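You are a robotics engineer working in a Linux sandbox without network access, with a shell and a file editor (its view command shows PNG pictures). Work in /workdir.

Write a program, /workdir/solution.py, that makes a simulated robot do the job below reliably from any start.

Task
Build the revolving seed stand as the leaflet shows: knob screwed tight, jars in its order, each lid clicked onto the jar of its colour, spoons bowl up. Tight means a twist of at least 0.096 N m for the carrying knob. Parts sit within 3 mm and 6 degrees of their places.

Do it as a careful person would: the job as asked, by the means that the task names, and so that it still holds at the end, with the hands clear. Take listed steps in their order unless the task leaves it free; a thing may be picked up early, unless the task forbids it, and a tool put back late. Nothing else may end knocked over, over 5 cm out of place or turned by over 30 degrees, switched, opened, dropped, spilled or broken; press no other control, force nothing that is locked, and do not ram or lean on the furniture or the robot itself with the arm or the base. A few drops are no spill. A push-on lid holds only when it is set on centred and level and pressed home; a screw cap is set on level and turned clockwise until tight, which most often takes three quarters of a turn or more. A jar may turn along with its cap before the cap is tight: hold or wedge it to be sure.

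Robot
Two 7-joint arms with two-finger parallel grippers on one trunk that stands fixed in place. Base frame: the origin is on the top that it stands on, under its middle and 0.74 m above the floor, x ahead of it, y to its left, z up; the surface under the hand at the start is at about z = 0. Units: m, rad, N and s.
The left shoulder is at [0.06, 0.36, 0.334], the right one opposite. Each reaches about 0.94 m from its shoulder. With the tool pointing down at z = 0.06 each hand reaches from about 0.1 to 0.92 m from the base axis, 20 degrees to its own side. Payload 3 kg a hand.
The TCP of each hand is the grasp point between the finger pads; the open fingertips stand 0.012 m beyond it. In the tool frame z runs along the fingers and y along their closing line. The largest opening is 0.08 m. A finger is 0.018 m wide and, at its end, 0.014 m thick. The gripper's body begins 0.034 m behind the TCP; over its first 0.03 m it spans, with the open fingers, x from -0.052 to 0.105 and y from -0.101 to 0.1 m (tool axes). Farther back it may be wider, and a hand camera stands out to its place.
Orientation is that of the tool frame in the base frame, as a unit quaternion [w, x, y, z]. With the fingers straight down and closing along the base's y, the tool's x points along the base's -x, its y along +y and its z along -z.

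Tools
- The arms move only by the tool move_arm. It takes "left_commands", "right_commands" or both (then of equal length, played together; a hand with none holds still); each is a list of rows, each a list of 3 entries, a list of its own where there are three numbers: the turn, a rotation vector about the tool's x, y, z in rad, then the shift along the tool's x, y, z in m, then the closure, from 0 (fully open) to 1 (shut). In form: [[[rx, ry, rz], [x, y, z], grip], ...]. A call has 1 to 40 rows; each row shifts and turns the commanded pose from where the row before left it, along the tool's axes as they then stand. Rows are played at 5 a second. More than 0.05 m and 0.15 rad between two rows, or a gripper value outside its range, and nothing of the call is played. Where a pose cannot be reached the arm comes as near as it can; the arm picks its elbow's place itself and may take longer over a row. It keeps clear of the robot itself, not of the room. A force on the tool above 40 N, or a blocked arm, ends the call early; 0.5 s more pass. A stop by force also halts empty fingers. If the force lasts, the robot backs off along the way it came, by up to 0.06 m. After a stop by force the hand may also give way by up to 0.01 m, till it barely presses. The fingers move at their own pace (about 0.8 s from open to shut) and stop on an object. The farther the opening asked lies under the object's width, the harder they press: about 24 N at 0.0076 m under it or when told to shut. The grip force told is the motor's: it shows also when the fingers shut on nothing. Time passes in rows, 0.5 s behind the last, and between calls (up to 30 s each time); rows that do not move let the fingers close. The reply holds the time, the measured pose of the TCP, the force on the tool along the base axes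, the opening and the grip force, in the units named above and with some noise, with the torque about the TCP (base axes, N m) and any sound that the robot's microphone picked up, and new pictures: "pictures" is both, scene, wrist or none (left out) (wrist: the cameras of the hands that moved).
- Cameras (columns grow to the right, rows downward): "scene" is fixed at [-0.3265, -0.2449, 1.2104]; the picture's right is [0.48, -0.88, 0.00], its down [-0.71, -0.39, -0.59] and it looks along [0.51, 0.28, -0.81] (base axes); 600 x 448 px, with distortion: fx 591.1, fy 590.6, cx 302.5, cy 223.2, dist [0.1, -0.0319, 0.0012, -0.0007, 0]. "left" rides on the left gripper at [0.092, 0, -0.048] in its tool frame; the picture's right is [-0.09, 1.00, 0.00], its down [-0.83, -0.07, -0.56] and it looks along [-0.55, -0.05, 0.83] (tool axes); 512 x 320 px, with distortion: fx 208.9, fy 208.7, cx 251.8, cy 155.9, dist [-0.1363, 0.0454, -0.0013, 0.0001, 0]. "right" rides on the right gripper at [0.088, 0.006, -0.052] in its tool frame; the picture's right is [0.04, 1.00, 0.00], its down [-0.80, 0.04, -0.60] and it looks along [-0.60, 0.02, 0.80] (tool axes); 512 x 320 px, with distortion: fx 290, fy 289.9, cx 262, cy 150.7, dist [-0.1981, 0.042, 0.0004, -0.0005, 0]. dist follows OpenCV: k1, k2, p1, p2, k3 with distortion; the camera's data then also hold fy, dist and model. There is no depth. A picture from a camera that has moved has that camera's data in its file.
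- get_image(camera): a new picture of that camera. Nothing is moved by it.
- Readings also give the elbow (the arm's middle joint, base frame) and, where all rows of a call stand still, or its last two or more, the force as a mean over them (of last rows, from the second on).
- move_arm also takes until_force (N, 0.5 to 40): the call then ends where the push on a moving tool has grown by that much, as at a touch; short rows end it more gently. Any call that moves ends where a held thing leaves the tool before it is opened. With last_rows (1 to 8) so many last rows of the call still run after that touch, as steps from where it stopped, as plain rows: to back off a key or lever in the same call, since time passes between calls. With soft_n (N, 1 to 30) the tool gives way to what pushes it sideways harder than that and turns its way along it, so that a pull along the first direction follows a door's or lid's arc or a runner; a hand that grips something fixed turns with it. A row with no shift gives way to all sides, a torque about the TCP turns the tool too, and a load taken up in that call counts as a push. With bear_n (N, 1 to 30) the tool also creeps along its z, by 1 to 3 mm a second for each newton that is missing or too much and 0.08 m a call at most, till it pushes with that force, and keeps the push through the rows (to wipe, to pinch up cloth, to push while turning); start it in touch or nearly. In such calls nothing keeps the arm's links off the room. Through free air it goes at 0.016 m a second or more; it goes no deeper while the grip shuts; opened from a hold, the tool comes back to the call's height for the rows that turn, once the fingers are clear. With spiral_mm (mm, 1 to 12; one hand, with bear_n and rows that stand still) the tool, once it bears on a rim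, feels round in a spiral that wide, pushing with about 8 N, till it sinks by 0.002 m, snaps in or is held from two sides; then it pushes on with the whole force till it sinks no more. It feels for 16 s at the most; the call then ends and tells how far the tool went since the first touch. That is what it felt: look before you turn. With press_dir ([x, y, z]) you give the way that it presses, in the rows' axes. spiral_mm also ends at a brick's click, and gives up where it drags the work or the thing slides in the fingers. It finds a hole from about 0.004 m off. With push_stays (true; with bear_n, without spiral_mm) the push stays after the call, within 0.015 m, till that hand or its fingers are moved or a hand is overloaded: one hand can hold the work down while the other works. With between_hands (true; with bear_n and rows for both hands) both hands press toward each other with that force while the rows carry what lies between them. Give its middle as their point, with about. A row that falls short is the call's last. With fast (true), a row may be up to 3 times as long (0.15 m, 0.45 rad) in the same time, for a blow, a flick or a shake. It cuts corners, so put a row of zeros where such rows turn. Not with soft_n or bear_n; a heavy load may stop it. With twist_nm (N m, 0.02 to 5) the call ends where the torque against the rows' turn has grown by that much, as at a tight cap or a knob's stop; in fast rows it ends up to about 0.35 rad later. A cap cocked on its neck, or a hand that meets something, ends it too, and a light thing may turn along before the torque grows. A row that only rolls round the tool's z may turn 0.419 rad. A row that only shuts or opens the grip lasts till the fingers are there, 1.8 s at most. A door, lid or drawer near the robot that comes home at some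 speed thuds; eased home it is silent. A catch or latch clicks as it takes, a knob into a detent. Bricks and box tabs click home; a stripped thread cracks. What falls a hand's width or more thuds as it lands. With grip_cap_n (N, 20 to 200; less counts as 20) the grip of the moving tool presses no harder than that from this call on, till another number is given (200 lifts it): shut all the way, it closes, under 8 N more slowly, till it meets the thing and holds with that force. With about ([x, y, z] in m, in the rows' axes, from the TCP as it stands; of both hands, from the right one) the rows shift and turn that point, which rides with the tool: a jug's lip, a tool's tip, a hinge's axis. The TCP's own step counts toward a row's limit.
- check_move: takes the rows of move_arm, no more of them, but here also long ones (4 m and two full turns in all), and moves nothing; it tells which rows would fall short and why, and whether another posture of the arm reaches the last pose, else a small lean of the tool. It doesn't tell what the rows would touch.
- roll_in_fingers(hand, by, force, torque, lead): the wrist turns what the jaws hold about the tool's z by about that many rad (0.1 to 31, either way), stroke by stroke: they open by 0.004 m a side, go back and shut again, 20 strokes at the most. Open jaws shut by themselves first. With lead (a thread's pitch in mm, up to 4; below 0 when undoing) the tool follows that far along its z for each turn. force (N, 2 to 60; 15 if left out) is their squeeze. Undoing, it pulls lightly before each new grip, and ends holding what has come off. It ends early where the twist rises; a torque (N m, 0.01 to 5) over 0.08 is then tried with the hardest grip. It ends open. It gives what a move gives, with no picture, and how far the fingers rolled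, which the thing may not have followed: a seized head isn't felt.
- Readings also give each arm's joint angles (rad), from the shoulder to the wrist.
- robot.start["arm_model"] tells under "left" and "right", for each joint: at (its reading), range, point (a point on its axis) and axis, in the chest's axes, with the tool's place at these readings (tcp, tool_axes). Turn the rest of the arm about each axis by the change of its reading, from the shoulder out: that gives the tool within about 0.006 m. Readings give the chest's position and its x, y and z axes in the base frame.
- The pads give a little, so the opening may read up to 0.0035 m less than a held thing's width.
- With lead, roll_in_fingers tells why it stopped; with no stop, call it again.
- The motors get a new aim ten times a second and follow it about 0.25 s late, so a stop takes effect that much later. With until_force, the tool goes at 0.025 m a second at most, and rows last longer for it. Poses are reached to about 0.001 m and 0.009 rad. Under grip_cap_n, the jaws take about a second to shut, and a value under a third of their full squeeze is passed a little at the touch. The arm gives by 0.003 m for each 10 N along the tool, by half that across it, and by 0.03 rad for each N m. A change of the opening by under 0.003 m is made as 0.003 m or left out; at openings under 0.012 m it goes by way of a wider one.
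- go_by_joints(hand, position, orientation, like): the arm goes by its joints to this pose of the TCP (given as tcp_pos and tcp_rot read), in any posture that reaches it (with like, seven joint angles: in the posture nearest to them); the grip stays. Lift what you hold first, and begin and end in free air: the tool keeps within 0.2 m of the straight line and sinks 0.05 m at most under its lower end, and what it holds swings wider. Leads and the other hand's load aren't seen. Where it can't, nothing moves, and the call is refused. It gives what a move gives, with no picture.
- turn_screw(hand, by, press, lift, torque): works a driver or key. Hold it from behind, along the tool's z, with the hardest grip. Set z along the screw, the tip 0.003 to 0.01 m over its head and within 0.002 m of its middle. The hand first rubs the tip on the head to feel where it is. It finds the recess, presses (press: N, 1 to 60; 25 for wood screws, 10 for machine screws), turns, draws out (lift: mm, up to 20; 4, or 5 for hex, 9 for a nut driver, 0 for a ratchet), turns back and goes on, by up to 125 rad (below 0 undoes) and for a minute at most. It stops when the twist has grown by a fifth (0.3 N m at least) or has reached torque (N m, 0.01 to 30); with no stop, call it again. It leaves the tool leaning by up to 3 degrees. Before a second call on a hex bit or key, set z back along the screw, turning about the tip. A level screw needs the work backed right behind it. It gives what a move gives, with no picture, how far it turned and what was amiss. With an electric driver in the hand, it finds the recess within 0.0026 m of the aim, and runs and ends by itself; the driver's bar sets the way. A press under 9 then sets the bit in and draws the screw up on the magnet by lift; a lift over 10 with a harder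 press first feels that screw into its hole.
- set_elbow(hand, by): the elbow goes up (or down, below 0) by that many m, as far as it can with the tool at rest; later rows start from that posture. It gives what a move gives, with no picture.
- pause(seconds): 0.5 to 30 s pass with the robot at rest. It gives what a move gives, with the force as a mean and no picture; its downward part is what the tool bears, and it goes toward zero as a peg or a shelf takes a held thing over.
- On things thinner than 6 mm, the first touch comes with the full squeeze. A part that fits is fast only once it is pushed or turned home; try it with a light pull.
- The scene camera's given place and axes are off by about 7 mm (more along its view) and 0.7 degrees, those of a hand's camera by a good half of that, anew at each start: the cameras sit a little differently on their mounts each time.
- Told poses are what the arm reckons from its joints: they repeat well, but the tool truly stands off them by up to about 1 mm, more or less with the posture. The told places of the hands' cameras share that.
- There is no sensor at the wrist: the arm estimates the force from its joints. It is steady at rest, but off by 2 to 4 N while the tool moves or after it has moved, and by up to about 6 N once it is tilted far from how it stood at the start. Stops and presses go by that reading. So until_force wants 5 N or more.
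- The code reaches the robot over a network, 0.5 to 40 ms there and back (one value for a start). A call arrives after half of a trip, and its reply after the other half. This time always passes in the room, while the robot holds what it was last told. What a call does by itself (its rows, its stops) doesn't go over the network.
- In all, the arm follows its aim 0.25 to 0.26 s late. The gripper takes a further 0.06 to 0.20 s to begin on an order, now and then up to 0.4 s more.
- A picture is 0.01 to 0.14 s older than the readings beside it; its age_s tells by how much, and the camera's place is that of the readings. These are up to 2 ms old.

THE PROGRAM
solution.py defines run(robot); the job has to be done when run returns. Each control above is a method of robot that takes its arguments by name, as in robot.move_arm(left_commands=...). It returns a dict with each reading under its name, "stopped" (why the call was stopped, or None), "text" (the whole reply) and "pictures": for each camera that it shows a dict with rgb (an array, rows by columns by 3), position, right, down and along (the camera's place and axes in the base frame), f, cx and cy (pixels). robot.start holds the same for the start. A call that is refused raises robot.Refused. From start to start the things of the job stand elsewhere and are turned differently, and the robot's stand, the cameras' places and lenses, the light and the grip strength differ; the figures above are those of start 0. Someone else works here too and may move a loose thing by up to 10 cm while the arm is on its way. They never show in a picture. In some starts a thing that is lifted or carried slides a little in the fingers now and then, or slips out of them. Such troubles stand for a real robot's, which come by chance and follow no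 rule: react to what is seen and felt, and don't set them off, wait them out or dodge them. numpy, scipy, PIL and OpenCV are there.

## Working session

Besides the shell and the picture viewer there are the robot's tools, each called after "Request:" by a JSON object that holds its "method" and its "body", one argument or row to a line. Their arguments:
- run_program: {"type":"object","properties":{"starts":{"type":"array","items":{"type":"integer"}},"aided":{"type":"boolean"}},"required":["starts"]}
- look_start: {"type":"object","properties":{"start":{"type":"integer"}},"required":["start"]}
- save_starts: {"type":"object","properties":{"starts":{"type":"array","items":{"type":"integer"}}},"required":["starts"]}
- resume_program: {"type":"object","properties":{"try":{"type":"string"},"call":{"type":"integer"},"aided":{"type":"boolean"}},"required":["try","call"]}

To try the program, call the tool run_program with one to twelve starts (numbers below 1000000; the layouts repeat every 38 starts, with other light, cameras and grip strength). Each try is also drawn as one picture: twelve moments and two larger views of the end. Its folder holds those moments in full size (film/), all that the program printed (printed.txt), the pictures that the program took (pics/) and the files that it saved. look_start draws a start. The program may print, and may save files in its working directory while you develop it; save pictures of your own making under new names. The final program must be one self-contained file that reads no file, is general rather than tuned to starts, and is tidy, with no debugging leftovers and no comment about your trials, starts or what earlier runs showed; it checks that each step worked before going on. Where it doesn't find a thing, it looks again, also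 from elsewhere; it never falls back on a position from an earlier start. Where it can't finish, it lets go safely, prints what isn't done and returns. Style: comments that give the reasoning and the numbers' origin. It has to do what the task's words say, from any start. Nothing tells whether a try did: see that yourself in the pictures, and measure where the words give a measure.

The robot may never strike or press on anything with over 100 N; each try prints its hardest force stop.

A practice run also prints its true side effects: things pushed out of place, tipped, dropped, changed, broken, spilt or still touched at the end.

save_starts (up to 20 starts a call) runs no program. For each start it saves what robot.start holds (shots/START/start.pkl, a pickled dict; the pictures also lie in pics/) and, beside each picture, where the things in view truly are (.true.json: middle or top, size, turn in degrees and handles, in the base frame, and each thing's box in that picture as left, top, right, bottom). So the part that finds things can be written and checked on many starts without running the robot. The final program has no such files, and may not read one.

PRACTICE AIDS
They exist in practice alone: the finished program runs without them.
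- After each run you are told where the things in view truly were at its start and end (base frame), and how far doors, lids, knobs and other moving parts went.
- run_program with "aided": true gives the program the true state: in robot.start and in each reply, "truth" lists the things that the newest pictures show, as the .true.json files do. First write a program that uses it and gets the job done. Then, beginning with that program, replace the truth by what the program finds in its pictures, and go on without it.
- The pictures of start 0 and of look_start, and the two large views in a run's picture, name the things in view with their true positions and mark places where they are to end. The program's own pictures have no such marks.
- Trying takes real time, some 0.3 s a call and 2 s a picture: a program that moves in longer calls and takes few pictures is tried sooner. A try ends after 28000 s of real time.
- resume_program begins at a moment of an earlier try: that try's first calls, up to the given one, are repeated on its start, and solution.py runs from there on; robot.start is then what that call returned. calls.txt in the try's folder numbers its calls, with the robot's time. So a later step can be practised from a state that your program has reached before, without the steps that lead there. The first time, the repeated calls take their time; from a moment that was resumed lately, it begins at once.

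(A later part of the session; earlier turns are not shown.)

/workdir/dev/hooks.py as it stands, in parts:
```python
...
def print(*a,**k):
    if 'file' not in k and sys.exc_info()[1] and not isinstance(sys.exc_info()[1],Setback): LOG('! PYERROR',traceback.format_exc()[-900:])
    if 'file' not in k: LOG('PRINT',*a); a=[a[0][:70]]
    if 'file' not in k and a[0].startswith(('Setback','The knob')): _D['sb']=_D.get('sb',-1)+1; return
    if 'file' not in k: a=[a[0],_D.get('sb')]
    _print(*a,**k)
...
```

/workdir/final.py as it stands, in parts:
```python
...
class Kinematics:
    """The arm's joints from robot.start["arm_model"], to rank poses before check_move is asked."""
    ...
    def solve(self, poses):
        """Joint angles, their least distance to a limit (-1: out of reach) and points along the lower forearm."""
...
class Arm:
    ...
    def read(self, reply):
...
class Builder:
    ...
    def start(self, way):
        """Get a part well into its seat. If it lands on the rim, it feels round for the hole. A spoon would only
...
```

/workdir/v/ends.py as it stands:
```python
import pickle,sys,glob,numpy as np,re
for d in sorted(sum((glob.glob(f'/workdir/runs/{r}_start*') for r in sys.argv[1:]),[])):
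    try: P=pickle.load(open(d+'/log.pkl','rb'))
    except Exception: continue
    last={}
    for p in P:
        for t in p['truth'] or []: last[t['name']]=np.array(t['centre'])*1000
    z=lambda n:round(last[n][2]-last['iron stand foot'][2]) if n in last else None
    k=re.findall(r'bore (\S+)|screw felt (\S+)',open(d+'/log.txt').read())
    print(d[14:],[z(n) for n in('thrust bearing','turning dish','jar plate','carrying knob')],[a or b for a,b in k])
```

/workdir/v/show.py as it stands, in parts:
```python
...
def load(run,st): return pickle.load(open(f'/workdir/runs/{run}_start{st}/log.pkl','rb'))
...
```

Request:
{"method": "run_program", "body": {
  "starts": [95,78,71,66,75,79,72,65,70,73],
  "aided": true
}}

```text
start 95: the program ran to its end; ended at 1637 s after 1580 calls; force stops 0; side effects: none; picture: runs/058_start95/film.png
truly, at the start (base frame, m): iron stand foot middle [0.35, 0.12, 0.044], turned -110.0 degrees; thrust bearing middle [0.276, -0.091, 0.004], turned 15.0 degrees; turning dish middle [0.315, 0.335, 0.008], turned 98.0 degrees; spacer sleeve middle [0.247, 0.142, 0.006], turned 67.0 degrees; jar plate middle [0.242, 0.578, 0.009], turned 105.0 degrees; green seed jar middle [0.341, -0.113, 0.03], turned -66.0 degrees; yellow seed jar middle [0.231, 0.068, 0.03], turned -118.0 degrees; pink seed jar middle [0.253, -0.219, 0.03], turned -123.0 degrees; seed spoon middle [0.478, -0.01, 0.058], turned -85.0 degrees; seed spoon middle [0.483, -0.06, 0.058], turned -85.0 degrees; seed spoon middle [0.487, -0.11, 0.058], turned -82.0 degrees; carrying knob middle [0.559, 0.413, 0.013], turned -157.0 degrees; green jar lid middle [0.324, -0.047, 0.005], turned 77.0 degrees; yellow jar lid middle [0.433, 0.05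, 0.005], turned 84.0 degrees; pink jar lid middle [0.479, -0.234, 0.005], turned -68.0 degrees; leaflet middle [0.665, 0.062, 0.131], turned -102.0 degrees
truly, at the end (base frame, m): iron stand foot middle [0.286, 0.181, 0.044], turned -105.0 degrees; turning dish middle [0.286, 0.181, 0.034], turned 81.0 degrees; jar plate middle [0.286, 0.181, 0.068], turned 49.0 degrees; green seed jar middle [0.278, 0.139, 0.06], turned -151.0 degrees; yellow seed jar middle [0.327, 0.194, 0.06], turned 23.0 degrees; pink seed jar middle [0.255, 0.209, 0.06], turned 101.0 degrees; seed spoon middle [0.235, 0.164, 0.08], turned 4.0 degrees; seed spoon middle [0.326, 0.146, 0.08], turned 147.0 degrees; seed spoon middle [0.296, 0.234, 0.08], turned 73.0 degrees; carrying knob middle [0.286, 0.181, 0.108], turned -20.0 degrees; green jar lid middle [0.278, 0.139, 0.089], turned 20.0 degrees; yellow jar lid middle [0.327, 0.194, 0.089], turned 113.0 degrees; pink jar lid middle [0.255, 0.209, 0.089], turned 113.0 degrees
The stand is built. 1

start 78: the program ran to its end; ended at 1670 s after 1793 calls; force stops 0; side effects: none; picture: runs/058_start78/film.png
truly, at the start (base frame, m): iron stand foot middle [0.322, 0.093, 0.038], turned -16.0 degrees; thrust bearing middle [0.181, -0.228, -0.002], turned -15.0 degrees; turning dish middle [0.499, 0.251, 0.002], turned -23.0 degrees; spacer sleeve middle [0.18, 0.151, 0.0], turned -77.0 degrees; jar plate middle [0.624, 0.414, 0.003], turned -126.0 degrees; green seed jar middle [0.076, -0.115, 0.024], turned -155.0 degrees; yellow seed jar middle [0.074, -0.19, 0.024], turned 82.0 degrees; pink seed jar middle [0.172, -0.041, 0.024], turned 97.0 degrees; seed spoon middle [0.413, -0.044, 0.052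], turned -127.0 degrees; seed spoon middle [0.383, -0.084, 0.052], turned -127.0 degrees; seed spoon middle [0.353, -0.124, 0.052], turned -127.0 degrees; carrying knob middle [0.15, 0.044, 0.007], turned -24.0 degrees; green jar lid middle [0.423, 0.467, -0.001], turned 108.0 degrees; yellow jar lid middle [0.245, 0.275, -0.001], turned -91.0 degrees; pink jar lid middle [0.231, -0.102, -0.001], turned 18.0 degrees; leaflet middle [0.59, -0.056, 0.125], turned -125.0 degrees
truly, at the end (base frame, m): iron stand foot middle [0.32, 0.093, 0.038], turned -17.0 degrees; turning dish middle [0.32, 0.093, 0.028], turned -69.0 degrees; jar plate middle [0.32, 0.093, 0.062], turned 171.0 degrees; green seed jar middle [0.313, 0.052, 0.054], turned 111.0 degrees; yellow seed jar middle [0.36, 0.108, 0.054], turned 75.0 degrees; pink seed jar middle [0.287, 0.12, 0.054], turned -168.0 degrees; seed spoon middle [0.362, 0.06, 0.074], turned -59.0 degrees; seed spoon middle [0.328, 0.147, 0.074], turned 61.0 degrees; seed spoon middle [0.269, 0.074, 0.074], turned -147.0 degrees; carrying knob middle [0.32, 0.093, 0.102], turned 79.0 degrees; green jar lid middle [0.313, 0.052, 0.083], turned 62.0 degrees; yellow jar lid middle [0.36, 0.108, 0.083], turned 133.0 degrees; pink jar lid middle [0.287, 0.12, 0.083], turned 120.0 degrees; steel canister lid middle [0.343, -0.49, 0.093], turned 98.0 degrees; steel canister middle [0.342, -0.49, 0.046], turned 98.0 degrees
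The stand is built. 0

start 71: the program ran to its end; ended at 1608 s after 1735 calls; force stops 0; side effects: none; picture: runs/058_start71/film.png
truly, at the start (base frame, m): iron stand foot middle [0.35, 0.075, 0.043], turned -97.0 degrees; thrust bearing middle [0.215, -0.053, 0.003], turned 8.0 degrees; turning dish middle [0.475, 0.449, 0.007], turned 168.0 degrees; spacer sleeve middle [0.23, 0.155, 0.005], turned 96.0 degrees; jar plate middle [0.399, 0.238, 0.008], turned -116.0 degrees; green seed jar middle [0.257, -0.219, 0.029], turned 94.0 degrees; yellow seed jar middle [0.166, -0.234, 0.029], turned 105.0 degrees; pink seed jar middle [0.459, 0.048, 0.029], turned 119.0 degrees; seed spoon middle [0.395, -0.098, 0.057], turned -90.0 degrees; seed spoon middle [0.395, -0.148, 0.057], turned -90.0 degrees; seed spoon middle [0.392, -0.198, 0.057], turned -123.0 degrees; carrying knob middle [0.171, 0.033, 0.012], turned -14.0 degrees; green jar lid middle [0.304, -0.022, 0.004], turned -3.0 degrees; yellow jar lid middle [0.145, -0.096, 0.004], turned -56.0 degrees; pink jar lid middle [0.3, 0.317, 0.004], turned 31.0 degrees; spoon block middle [0.394, -0.147, 0.014], turned -90.0 degrees
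truly, at the end (base frame, m): iron stand foot middle [0.349, 0.074, 0.043], turned -98.0 degrees; turning dish middle [0.349, 0.074, 0.033], turned 111.0 degrees; jar plate middle [0.35, 0.074, 0.067], turned -178.0 degrees; green seed jar middle [0.35, 0.031, 0.059], turned 51.0 degrees; yellow seed jar middle [0.386, 0.096, 0.059], turned 97.0 degrees; pink seed jar middle [0.312, 0.094, 0.059], turned -114.0 degrees; seed spoon middle [0.397, 0.048, 0.079], turned -36.0 degrees; seed spoon middle [0.348, 0.127, 0.079], turned -88.0 degrees; seed spoon middle [0.304, 0.045, 0.079], turned -153.0 degrees; carrying knob middle [0.349, 0.074, 0.107], turned 67.0 degrees; green jar lid middle [0.35, 0.031, 0.088], turned -1.0 degrees; yellow jar lid middle [0.386, 0.096, 0.088], turned 50.0 degrees; pink jar lid middle [0.312, 0.094, 0.088], turned 175.0 degrees; steel canister lid middle [0.525, -0.491, 0.098], turned 135.0 degrees; steel canister middle [0.525, -0.491, 0.051], turned 135.0 degrees
The stand is built. 1

start 66: the program ran to its end; ended at 1725 s after 1421 calls; force stops 0; side effects: none; picture: runs/058_start66/film.png
truly, at the start (base frame, m): iron stand foot middle [0.319, 0.107, 0.039], turned -111.0 degrees; thrust bearing middle [0.374, -0.016, -0.002], turned -97.0 degrees; turning dish middle [0.342, 0.273, 0.002], turned 84.0 degrees; spacer sleeve middle [0.223, 0.151, 0.001], turned -109.0 degrees; jar plate middle [0.467, 0.503, 0.003], turned 164.0 degrees; green seed jar middle [0.179, -0.252, 0.024], turned 155.0 degrees; yellow seed jar middle [-0.001, 0.185, 0.024], turned 141.0 degrees; pink seed jar middle [0.2, -0.029, 0.024], turned -136.0 degrees; seed spoon middle [0.293, -0.094, 0.052], turned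 -131.0 degrees; seed spoon middle [0.257, -0.128, 0.052], turned -137.0 degrees; seed spoon middle [0.217, -0.146, 0.052], turned -121.0 degrees; carrying knob middle [0.43, 0.154, 0.007], turned -175.0 degrees; green jar lid middle [0.159, 0.146, -0.001], turned 50.0 degrees; yellow jar lid middle [0.084, -0.127, -0.001], turned 42.0 degrees; pink jar lid middle [0.517, 0.211, -0.001], turned -24.0 degrees; leaflet middle [0.554, -0.055, 0.126], turned -125.0 degrees
truly, at the end (base frame, m): iron stand foot middle [0.319, 0.107, 0.039], turned -111.0 degrees; turning dish middle [0.319, 0.107, 0.028], turned 52.0 degrees; jar plate middle [0.319, 0.107, 0.062], turned 94.0 degrees; green seed jar middle [0.343, 0.072, 0.054], turned 80.0 degrees; yellow seed jar middle [0.337, 0.146, 0.054], turned -86.0 degrees; pink seed jar middle [0.277, 0.104, 0.054], turned 118.0 degrees; seed spoon middle [0.289, 0.152, 0.074], turned -71.0 degrees; seed spoon middle [0.373, 0.111, 0.074], turned 2.0 degrees; seed spoon middle [0.296, 0.059, 0.074], turned -118.0 degrees; carrying knob middle [0.319, 0.107, 0.102], turned -29.0 degrees; green jar lid middle [0.343, 0.072, 0.084], turned 2.0 degrees; yellow jar lid middle [0.337, 0.146, 0.084], turned 129.0 degrees; pink jar lid middle [0.277, 0.104, 0.084], turned -177.0 degrees; steel canister lid middle [0.275, -0.512, 0.093], turned 125.0 degrees; steel canister middle [0.275, -0.513, 0.046], turned 125.0 degrees
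The stand is built. 0

start 75: the program ran to its end; ended at 1626 s after 1558 calls; force stops 0; side effects: none; picture: runs/058_start75/film.png
truly, at the start (base frame, m): iron stand foot middle [0.486, 0.129, 0.04], turned -102.0 degrees; thrust bearing middle [0.509, 0.246, -0.001], turned -95.0 degrees; turning dish middle [0.239, 0.536, 0.003], turned -112.0 degrees; spacer sleeve middle [0.303, 0.243, 0.002], turned -71.0 degrees; jar plate middle [0.429, 0.372, 0.004], turned 63.0 degrees; green seed jar middle [0.325, 0.178, 0.025], turned -103.0 degrees; yellow seed jar middle [0.127, 0.015, 0.025], turned -92.0 degrees; pink seed jar middle [0.377, -0.017, 0.025], turned 31.0 degrees; seed spoon middle [0.467, -0.05, 0.053], turned -103.0 degrees; seed spoon middle [0.455, -0.099, 0.053], turned -96.0 degrees; seed spoon middle [0.444, -0.148, 0.053], turned -103.0 degrees; carrying knob middle [0.565, 0.478, 0.008], turned 49.0 degrees; green jar lid middle [0.381, -0.209, 0.0], turned 56.0 degrees; yellow jar lid middle [0.206, 0.086, 0.0], turned -53.0 degrees; pink jar lid middle [0.275, 0.354, 0.0], turned -8.0 degrees; spoon block middle [0.454, -0.098, 0.01], turned -103.0 degrees
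truly, at the end (base frame, m): turning dish middle [0.433, 0.104, 0.029], turned -76.0 degrees; jar plate middle [0.433, 0.105, 0.063], turned 32.0 degrees; green seed jar middle [0.475, 0.105, 0.055], turned -80.0 degrees; yellow seed jar middle [0.411, 0.14, 0.055], turned -1.0 degrees; pink seed jar middle [0.413, 0.067, 0.055], turned -29.0 degrees; seed spoon middle [0.462, 0.059, 0.075], turned -61.0 degrees; seed spoon middle [0.459, 0.152, 0.075], turned 52.0 degrees; seed spoon middle [0.379, 0.103, 0.075], turned -175.0 degrees; carrying knob middle [0.433, 0.105, 0.103], turned 47.0 degrees; green jar lid middle [0.475, 0.105, 0.084], turned 147.0 degrees; yellow jar lid middle [0.411, 0.14, 0.084], turned 23.0 degrees; pink jar lid middle [0.413, 0.067, 0.084], turned -128.0 degrees
The stand is built. 1

start 79: the program ran to its end; ended at 1651 s after 1774 calls; force stops 0; side effects: none; picture: runs/058_start79/film.png
truly, at the start (base frame, m): iron stand foot middle [0.346, 0.223, 0.045], turned -87.0 degrees; thrust bearing middle [0.193, 0.288, 0.004], turned -73.0 degrees; turning dish middle [0.157, 0.512, 0.008], turned -72.0 degrees; spacer sleeve middle [0.447, 0.253, 0.007], turned -106.0 degrees; jar plate middle [0.361, 0.41, 0.009], turned -106.0 degrees; green seed jar middle [0.207, 0.081, 0.03], turned -1.0 degrees; yellow seed jar middle [0.106, -0.043, 0.03], turned -13.0 degrees; pink seed jar middle [0.307, -0.01, 0.03], turned 6.0 degrees; seed spoon middle [0.501, 0.034, 0.058], turned -61.0 degrees; seed spoon middle [0.494, -0.019, 0.058], turned -88.0 degrees; seed spoon middle [0.486, -0.068, 0.058], turned -89.0 degrees; carrying knob middle [0.473, 0.137, 0.013], turned 175.0 degrees; green jar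 lid middle [0.067, 0.235, 0.005], turned -38.0 degrees; yellow jar lid middle [0.229, -0.056, 0.005], turned -34.0 degrees; pink jar lid middle [0.296, -0.187, 0.005], turned -73.0 degrees; leaflet middle [0.615, 0.243, 0.132], turned -81.0 degrees
truly, at the end (base frame, m): turning dish middle [0.346, 0.223, 0.034], turned -68.0 degrees; jar plate middle [0.346, 0.223, 0.068], turned -152.0 degrees; green seed jar middle [0.366, 0.185, 0.06], turned -99.0 degrees; yellow seed jar middle [0.368, 0.259, 0.06], turned 95.0 degrees; pink seed jar middle [0.303, 0.223, 0.06], turned 169.0 degrees; seed spoon middle [0.317, 0.177, 0.08], turned 52.0 degrees; seed spoon middle [0.401, 0.221, 0.08], turned -23.0 degrees; seed spoon middle [0.322, 0.27, 0.08], turned -59.0 degrees; carrying knob middle [0.346, 0.223, 0.108], turned -3.0 degrees; green jar lid middle [0.366, 0.185, 0.089], turned -71.0 degrees; yellow jar lid middle [0.368, 0.259, 0.089], turned 60.0 degrees; pink jar lid middle [0.303, 0.223, 0.089], turned 52.0 degrees
The stand is built. 0

start 72: the program ran to its end; ended at 1875 s after 1938 calls; force stops 0; side effects: none; picture: runs/058_start72/film.png
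truly, at the start (base frame, m): iron stand foot middle [0.347, 0.037, 0.043], turned 130.0 degrees; thrust bearing middle [0.449, 0.122, 0.002], turned -37.0 degrees; turning dish middle [0.235, 0.384, 0.006], turned -6.0 degrees; spacer sleeve middle [0.167, -0.033, 0.005], turned 57.0 degrees; jar plate middle [0.463, 0.346, 0.007], turned -133.0 degrees; green seed jar middle [0.152, -0.125, 0.028], turned 15.0 degrees; yellow seed jar middle [0.393, -0.318, 0.028], turned 24.0 degrees; pink seed jar middle [0.25, -0.161, 0.028], turned -32.0 degrees; seed spoon middle [0.378, -0.11, 0.056], turned -97.0 degrees; seed spoon middle [0.37, -0.159, 0.056], turned -99.0 degrees; seed spoon middle [0.362, -0.208, 0.056], turned -99.0 degrees; carrying knob middle [0.442, -0.031, 0.011], turned -129.0 degrees; green jar lid middle [0.167, 0.243, 0.003], turned -121.0 degrees; pink jar lid middle [0.194, 0.11, 0.003], turned -17.0 degrees; leaflet middle [0.612, -0.013, 0.13], turned -99.0 degrees; steel canister lid middle [0.543, -0.508, 0.097], turned -173.0 degrees
truly, at the end (base frame, m): iron stand foot middle [0.344, 0.037, 0.043], turned 130.0 degrees; turning dish middle [0.344, 0.037, 0.032], turned 37.0 degrees; jar plate middle [0.344, 0.037, 0.066], turned 147.0 degrees; green seed jar middle [0.321, 0.001, 0.058], turned -36.0 degrees; pink seed jar middle [0.325, 0.075, 0.058], turned 74.0 degrees; seed spoon middle [0.374, 0.082, 0.078], turned 74.0 degrees; seed spoon middle [0.369, -0.012, 0.078], turned -62.0 degrees; seed spoon middle [0.291, 0.039, 0.078], turned 176.0 degrees; carrying knob middle [0.344, 0.037, 0.106], turned -78.0 degrees; green jar lid middle [0.321, 0.001, 0.087], turned 113.0 degrees; yellow jar lid middle [0.387, 0.035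, 0.087], turned 111.0 degrees; pink jar lid middle [0.325, 0.075, 0.087], turned -13.0 degrees; steel canister lid middle [0.543, -0.508, 0.097], turned -173.0 degrees; steel canister middle [0.543, -0.508, 0.05], turned -173.0 degrees
The stand is built. 2

start 65: the program ran to its end; ended at 1697 s after 1585 calls; force stops 0; side effects: none; picture: runs/058_start65/film.png
truly, at the start (base frame, m): iron stand foot middle [0.252, 0.09, 0.044], turned -11.0 degrees; thrust bearing middle [0.094, 0.059, 0.004], turned 35.0 degrees; turning dish middle [0.241, 0.356, 0.008], turned 72.0 degrees; spacer sleeve middle [0.278, 0.216, 0.006], turned -3.0 degrees; jar plate middle [0.341, 0.523, 0.009], turned -99.0 degrees; green seed jar middle [0.159, -0.042, 0.03], turned 163.0 degrees; yellow seed jar middle [0.022, -0.196, 0.03], turned 23.0 degrees; pink seed jar middle [0.36, -0.173, 0.03], turned 145.0 degrees; seed spoon middle [0.427, 0.068, 0.058], turned -98.0 degrees; seed spoon middle [0.419, 0.019, 0.058], turned -95.0 degrees; seed spoon middle [0.413, -0.028, 0.057], turned -73.0 degrees; carrying knob middle [0.375, 0.206, 0.013], turned -173.0 degrees; green jar lid middle [0.256, -0.181, 0.005], turned -90.0 degrees; yellow jar lid middle [0.125, 0.186, 0.005], turned 135.0 degrees; pink jar lid middle [0.224, -0.076, 0.005], turned 147.0 degrees; leaflet middle [0.595, 0.114, 0.131], turned -95.0 degrees
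truly, at the end (base frame, m): turning dish middle [0.25, 0.089, 0.034], turned 129.0 degrees; jar plate middle [0.25, 0.089, 0.068], turned -110.0 degrees; green seed jar middle [0.291, 0.075, 0.06], turned -147.0 degrees; yellow seed jar middle [0.243, 0.132, 0.06], turned 36.0 degrees; pink seed jar middle [0.217, 0.061, 0.06], turned 52.0 degrees; seed spoon middle [0.291, 0.125, 0.08], turned 46.0 degrees; seed spoon middle [0.2, 0.108, 0.08], turned -8.0 degrees; carrying knob middle [0.25, 0.089, 0.108], turned 91.0 degrees; green jar lid middle [0.291, 0.075, 0.089], turned -52.0 degrees; yellow jar lid middle [0.243, 0.132, 0.089], turned -117.0 degrees; pink jar lid middle [0.217, 0.061, 0.089], turned 61.0 degrees
The stand is built. 1

start 70: the program ran to its end; ended at 1980 s after 1896 calls; force stops 0; side effects: none; picture: runs/058_start70/film.png
truly, at the start (base frame, m): iron stand foot middle [0.365, 0.084, 0.039], turned -107.0 degrees; thrust bearing middle [0.067, -0.09, -0.002], turned -172.0 degrees; turning dish middle [0.295, 0.423, 0.002], turned -106.0 degrees; spacer sleeve middle [0.215, 0.149, 0.001], turned 178.0 degrees; jar plate middle [0.475, 0.209, 0.003], turned 147.0 degrees; green seed jar middle [0.469, 0.044, 0.024], turned -25.0 degrees; yellow seed jar middle [0.259, -0.286, 0.024], turned 143.0 degrees; pink seed jar middle [0.282, 0.185, 0.024], turned 27.0 degrees; seed spoon middle [0.266, -0.038, 0.052], turned -117.0 degrees; seed spoon middle [0.241, -0.083, 0.052], turned -145.0 degrees; seed spoon middle [0.222, -0.128, 0.052], turned -117.0 degrees; carrying knob middle [0.112, 0.086, 0.007], turned 84.0 degrees; green jar lid middle [0.335, -0.167, -0.001], turned -134.0 degrees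; yellow jar lid middle [-0.047, -0.082, -0.001], turned -127.0 degrees; pink jar lid middle [0.18, 0.191, -0.001], turned 28.0 degrees; leaflet middle [0.576, -0.066, 0.126], turned -121.0 degrees
truly, at the end (base frame, m): turning dish middle [0.375, 0.081, 0.028], turned -70.0 degrees; jar plate middle [0.376, 0.081, 0.062], turned 126.0 degrees; green seed jar middle [0.415, 0.063, 0.054], turned -7.0 degrees; yellow seed jar middle [0.373, 0.124, 0.054], turned 176.0 degrees; pink seed jar middle [0.34, 0.057, 0.054], turned -97.0 degrees; seed spoon middle [0.419, 0.114, 0.074], turned 41.0 degrees; seed spoon middle [0.326, 0.102, 0.074], turned 160.0 degrees; seed spoon middle [0.383, 0.028, 0.074], turned -85.0 degrees; carrying knob middle [0.376, 0.081, 0.102], turned 130.0 degrees; green jar lid middle [0.415, 0.063, 0.083], turned -167.0 degrees; yellow jar lid middle [0.373, 0.124, 0.083], turned -139.0 degrees; pink jar lid middle [0.34, 0.057, 0.083], turned -74.0 degrees; steel canister lid middle [0.339, -0.519, 0.093], turned 162.0 degrees; steel canister middle [0.338, -0.52, 0.046], turned 162.0 degrees
The stand is built. 1

start 73: the program ran to its end; ended at 1896 s after 2000 calls; force stops 0; side effects: none; picture: runs/058_start73/film.png
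truly, at the start (base frame, m): iron stand foot middle [0.33, -0.024, 0.046], turned -44.0 degrees; thrust bearing middle [0.265, 0.167, 0.005], turned 165.0 degrees; turning dish middle [0.467, 0.144, 0.009], turned -96.0 degrees; spacer sleeve middle [0.201, 0.12, 0.008], turned -72.0 degrees; jar plate middle [0.41, 0.37, 0.01], turned 94.0 degrees; green seed jar middle [0.236, -0.341, 0.031], turned 71.0 degrees; yellow seed jar middle [0.135, -0.238, 0.031], turned -133.0 degrees; pink seed jar middle [0.468, -0.007, 0.031], turned -69.0 degrees; seed spoon middle [0.451, -0.168, 0.059], turned -103.0 degrees; seed spoon middle [0.44, -0.217, 0.059], turned -103.0 degrees; seed spoon middle [0.429, -0.266, 0.059], turned -103.0 degrees; carrying knob middle [0.124, 0.241, 0.014], turned 40.0 degrees; green jar lid middle [0.332, -0.232, 0.006], turned -173.0 degrees; yellow jar lid middle [0.077, 0.142, 0.006], turned -15.0 degrees; pink jar lid middle [0.039, -0.236, 0.006], turned 3.0 degrees; leaflet middle [0.63, -0.086, 0.133], turned -104.0 degrees
truly, at the end (base frame, m): turning dish middle [0.33, -0.024, 0.035], turned 158.0 degrees; jar plate middle [0.33, -0.024, 0.069], turned -9.0 degrees; green seed jar middle [0.29, -0.04, 0.061], turned -63.0 degrees; yellow seed jar middle [0.363, -0.051, 0.061], turned 167.0 degrees; pink seed jar middle [0.337, 0.018, 0.061], turned 13.0 degrees; seed spoon middle [0.289, 0.011, 0.081], turned -25.0 degrees; seed spoon middle [0.322, -0.077, 0.081], turned -103.0 degrees; seed spoon middle [0.38, -0.005, 0.081], turned 27.0 degrees; carrying knob middle [0.33, -0.024, 0.109], turned 143.0 degrees; green jar lid middle [0.29, -0.04, 0.09], turned 21.0 degrees; yellow jar lid middle [0.363, -0.051, 0.09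], turned -54.0 degrees; pink jar lid middle [0.337, 0.018, 0.09], turned -36.0 degrees; steel canister lid middle [0.564, -0.553, 0.1], turned -180.0 degrees
The stand is built. 3
```

```bash
cd /workdir; grep -h "leant\|PYERROR" runs/058*/log.txt | head -5; grep "PRINT Setback" runs/058*/log.txt | sed 's/runs.058_//; s/.log.txt//' | cut -c1-130; python3 - <<'E'
import glob,numpy as np
A=[]
for f in glob.glob('runs/058*/log.txt'):
    for l in open(f):
        if '. WR' in l: A.append([int(f.split('start')[1].split('/')[0]),int(l.split()[0])]+[float(x) for x in l.split('WR')[1].split()])
A=np.array(A); np.set_printoptions(precision=2,suppress=True)
print(len(A),'roll dev pct 50/90/99/max',np.percentile(A[:,3],[50,90,99,100]))
print('min real gap unexposed',np.sort(A[A[:,5]==0,4])[:8]); print('exposed',np.sort(A[A[:,5]==1,4])[:8],(A[:,5]==1).sum())
print(A[np.argsort(A[:,4])[:6]]); print(A[np.argsort(-A[:,3])[:6]])
E
python3 v/ends.py 058 | cut -c1-150
```

```text
 600  590.6   . l 18  [380.2 331.7  77.2] F [ 3. -2. -1.] M 0.24 w 28.7 25.0 the left forearm leant on something, up to 46 N | hardest press of base, trunk or arm so far: 40 N | stopped in row 18 (left hand): the arm was blocked (forearm on something outside); the commanded pose is now the measured one
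 601  592.4 . l 6  [380.4 331.1 106.7] F [ 1. -4. -1.] M -0.09 w 28.7 24.7 the left forearm leant on something, up to 10 N | hardest press of base, trunk or arm so far: 40 N
start65: 840  999.8 PRINT Setback: the pink jar isn't where it was.
start70: 600  590.6 PRINT Setback: the left arm stopped in row 18 (left hand): the arm was blocked (forearm on something outside).
start71: 118  139.2 PRINT Setback: the fingers missed the bearing.
start72: 643  630.5 PRINT Setback: the knob isn't where it was.
start72: 998 1094.9 PRINT Setback: the green jar slipped out of the fingers.
start73: 777  883.8 PRINT Setback: the green jar isn't where it was.
start73: 829  945.7 PRINT Setback: the left arm fell short.
start73: 879 1008.3 PRINT Setback: the left arm fell short.
start75:1039 1055.8 PRINT Setback: the yellow jar isn't home.
start95:1339 1343.3 PRINT Setback: the spoon 1 isn't home.
2279 roll dev pct 50/90/99/max [0.27 0.52 1.41 2.99]
min real gap unexposed [41. 78. 78. 95. 95. 95. 96. 96.]
exposed [ 91.  91.  91. 148. 148. 149. 149. 150.] 31
[[  70.    600.      0.96    2.79   41.      0.  ]
 [  70.    610.      0.96    2.85   78.      0.  ]
 [  70.    601.      0.96    2.85   78.      0.  ]
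 [  65.   1295.      0.36    0.67   91.      1.  ]
 [  65.   1294.      0.36    0.67   91.      1.  ]
 [  65.   1293.      0.36    0.68   91.      1.  ]]
[[ 70.   660.     0.96   2.99 170.     0.  ]
 [ 78.   720.    -0.45   2.95 155.     0.  ]
 [ 70.   611.     0.96   2.86 117.     0.  ]
 [ 70.   601.     0.96   2.85  78.     0.  ]
 [ 70.   610.     0.96   2.85  78.     0.  ]
 [ 70.   600.     0.96   2.79  41.     0.  ]]
058_start65 [-24, -10, 24, 64] ['0.14', '0.0']
058_start66 [-25, -11, 23, 63] ['0.13', '0.7']
058_start70 [-25, -11, 23, 63] ['0.17', '0.0']
058_start71 [-24, -10, 24, 64] ['0.19', '0.0']
058_start72 [-25, -11, 23, 63] ['0.20', '0.0']
058_start73 [-25, -11, 23, 63] ['0.28', '0.2']
058_start75 [-25, -11, 23, 63] ['0.17', '0.0']
058_start78 [-24, -10, 24, 64] ['0.24', '0.7']
058_start79 [-25, -11, 23, 63] ['0.16', '0.1']
058_start95 [-24, -10, 24, 64] ['0.24', '0.1']
```

```bash
cd /workdir && awk '$1>=575 && $1<=662' runs/058_start70/log.txt | grep "WR\|===\|go_by" | cut -c1-150 | awk '{printf "%s; ", $0}' | tr -s ' ' | fold -w 220; echo; grep "=== knob" runs/058_start78/log.txt | cut -c1-150; cat > /tmp/k2.py <<'E'
import sys,pickle,numpy as np,glob,re
sys.path.insert(0,'/workdir')
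import final as F
np.set_printoptions(precision=2,suppress=True,linewidth=200)
s=pickle.load(open('shots/19/start.pkl','rb'))
K={h:F.Kinematics(s['arm_model'][h],s['chest position']) for h in('left','right')}
for f in sorted(glob.glob('runs/058*/log.txt')):
    L=open(f).read().split('\n'); idx=[i for i,l in enumerate(L) if '=== ' in l]+[len(L)]
    for i,j in zip(idx,idx[1:]):
        l=L[i]
        if '=== knob' not in l or 'seat=True' in l: continue
        h=l.split('=== knob ')[1].split()[0]; P=np.array([[float(x) for x in m.split()] for m in re.findall(r'\[(.*?)\]',l)])
        q=K[h].solve(P)[0]; dev=[float(x.split('WR')[1].split()[1]) for x in L[i:j] if '. WR' in x][:22]
        print(f[14:16],h[0],P[:,4],'j6',q[:,5],'dev pick',dev[2:3],'max',max(dev,default=0))
E
python3 /tmp/k2.py
```

```text
 587 554.4 > take === knob left [379.9 325.1 16.2 -3.4 -0.4] -> [381. 333. 47.2 -2.1 1.1] seat=False; 590 578.4 . WR -0.45 0.11 222 0; 593 579.4 . WR -0.45 0.12 228 0; 595 580.3 . WR -0.45 0.15 219 0; 596 583.1 . WR -0.4
5 0.28 163 0; 597 584.2 . WR -0.45 0.28 163 0; 598 586.0 . WR -0.45 0.19 201 0; 600 590.6 . WR 0.96 2.79 41 0; 601 592.4 . WR 0.96 2.85 78 0; 610 595.2 . WR 0.96 2.85 78 0; 611 596.4 . WR 0.96 2.86 117 0; 660 601.6 . WR 
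0.96 2.99 170 0; 661 607.3 ! go_by_joints left [ 1.84 0.6 -1. 2.66 2.28 -0.57 -3.65] clock: 607.3; 
 618  493.7  > take === knob left [132.   50.3  15.9  -0.4   0.4] -> [501.  282.   15.9   0.3   0.4] seat=False
 715  565.2  > take === knob left [498.7 291.1  16.2   0.2  -0.4] -> [501.  282.   47.2   0.8   1.1] seat=False
 785  639.2  > take === knob left [499.9 280.1  48.    0.8   0. ] -> [319.1  92.7 127.8   0.8   0. ] seat=True
65 l [ 0.6 -0.8] j6 [0.87 1.14] dev pick [0.28] max 0.38
66 l [ 0.6 -0.8] j6 [0.98 1.1 ] dev pick [0.28] max 0.35
70 r [0.4 0.4] j6 [0.75 0.9 ] dev pick [0.28] max 0.36
70 l [-0.4  1.1] j6 [0.56 1.1 ] dev pick [0.15] max 2.99
70 l [-0.4  1.1] j6 [0.48 1.1 ] dev pick [0.06] max 0.07
70 l [ 0.8 -0.7] j6 [0.8  0.96] dev pick [0.03] max 0.09
71 l [0.6 0.6] j6 [0.74 0.85] dev pick [0.31] max 0.49
71 l [ 0.8 -0.7] j6 [0.73 1.04] dev pick [0.12] max 0.81
72 r [0.6 0.6] j6 [0.69 1.42] dev pick [0.05] max 0.1
72 l [ 0.6 -0.8] j6 [0.75 1.06] dev pick [0.12] max 0.74
72 l [ 0.8 -0.7] j6 [0.96 0.99] dev pick [0.11] max 0.2
73 l [0.9 0.9] j6 [0.83 1.01] dev pick [0.47] max 0.47
73 l [-0.4  1.1] j6 [0.58 1.21] dev pick [0.01] max 0.58
75 l [ 0.8 -0.7] j6 [0.6  1.02] dev pick [0.06] max 0.57
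78 l [0.4 0.4] j6 [0.49 0.75] dev pick [0.45] max 0.55
78 l [-0.4  1.1] j6 [-0.45  1.49] dev pick [0.77] max 2.95
79 r [0.6 0.6] j6 [0.55 0.5 ] dev pick [0.04] max 0.05
79 r [ 0.6 -0.8] j6 [0.84 1.11] dev pick [0.03] max 0.4
95 l [0.4 0.4] j6 [0.9  0.68] dev pick [0.11] max 0.18
95 l [-0.4  1.1] j6 [0.68 1.49] dev pick [0.13] max 0.61
```

```bash
cd /workdir && python3 - <<'E'
import glob,re,collections,numpy as np
C=collections.Counter()
for f in sorted(glob.glob('runs/0[345]*/log.txt')):
    for l in open(f):
        if 'take ===' in l:
            P=[[float(x) for x in m.split()] for m in re.findall(r'\[(.*?)\]',l)]
            n=l.split('=== ')[1].split(' left')[0].split(' right')[0]; n='spoon' if 'spoon' in n else n.split()[-1]
            if len(P)==2 and (abs(P[0][4]-P[1][4])>.2 or abs(P[1][4])>.75): C[n,P[0][4],P[1][4],'seat=True' in l]+=1
for k in sorted(C): print(k,C[k],end='; ')
E
for r in 052_start71 054_start78; do grep "=== knob" runs/$r/log.txt | cut -c1-140; done
```

```text
('bearing', 0.8, 0.8, False) 1; ('foot', 0.8, 0.8, False) 1; ('jar', -0.4, 1.1, False) 5; ('jar', 0.4, -0.9, False) 5; ('jar', 0.8, -0.8, False) 1; ('jar', 0.8, 0.8, False) 5; ('jar', 0.9, -0.7, False) 1; ('jar', 1.0, 1.0, False) 6; ('knob', -0.4, 1.1, False) 67; ('knob', 0.6, -0.8, False) 31; ('knob', 0.8, -0.7, False) 44; ('knob', 0.8, 0.8, False) 2; ('knob', 0.9, -0.6, False) 2; ('knob', 0.9, 0.9, False) 8; ('lid', -0.4, 1.0, False) 9; ('lid', 0.0, 0.9, False) 1; ('lid', 0.4, -0.5, False) 2; ('lid', 0.6, -0.5, False) 1; ('lid', 0.8, -0.7, False) 3; ('lid', 0.8, -0.5, False) 4; ('lid', 0.8, 0.8, False) 5; ('lid', 0.9, -0.5, False) 2; ('lid', 0.9, 0.9, False) 5; ('lid', 1.0, 1.0, False) 9; ('sleeve', -0.4, 0.9, False) 1; ('sleeve', 0.8, -0.5, False) 3; ('sleeve', 0.8, 0.8, False) 1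; ('sleeve', 0.9, 0.9, False) 7; ('spoon', 0.4, -1.2, True) 6; ('spoon', 0.6, -1.0, True) 2; ('spoon', 0.8, -0.8, True) 2; ('spoon', 0.8, 0.8, True) 9; ('spoon', 0.9, 0.9, True) 4; ('spoon', 1.0, 1.0, True) 1;  712  431.6  > take === knob left [151.4  37.1  16.5  -0.2   0.6] -> [459.  336.   16.5   0.8   0.6] seat=False
 795  497.6  > take === knob left [463.3 333.4  16.3  -2.4   0.8] -> [459.  339.   47.2  -2.4  -0.7] seat=False
 907  594.1  > take === knob left [463.5 332.7  16.3  -2.3   0.8] -> [459.  339.   47.2  -1.8  -0.7] seat=False
 977  654.7  > take === knob left [458.6 337.1  48.    0.8   0. ] -> [350.7  76.2 127.8   0.8   0. ] seat=True
 598  470.7  > take === knob left [132.2  50.8  15.9  -0.4   0.4] -> [504.  282.   15.9   0.3   0.4] seat=False
 690  538.7  > take === knob left [501.  290.4  16.2   0.2  -0.4] -> [504.  282.   47.2   0.8   1.1] seat=False
 790  635.1  > take === knob right [501.9 288.6  16.2   0.2  -0.4] -> [504.  282.   47.2   3.1   1.1] seat=False
 846  729.5  > take === knob left [505.8 289.5  48.    0.8   0. ] -> [320.6  93.3 127.8   0.8   0. ] seat=True
```

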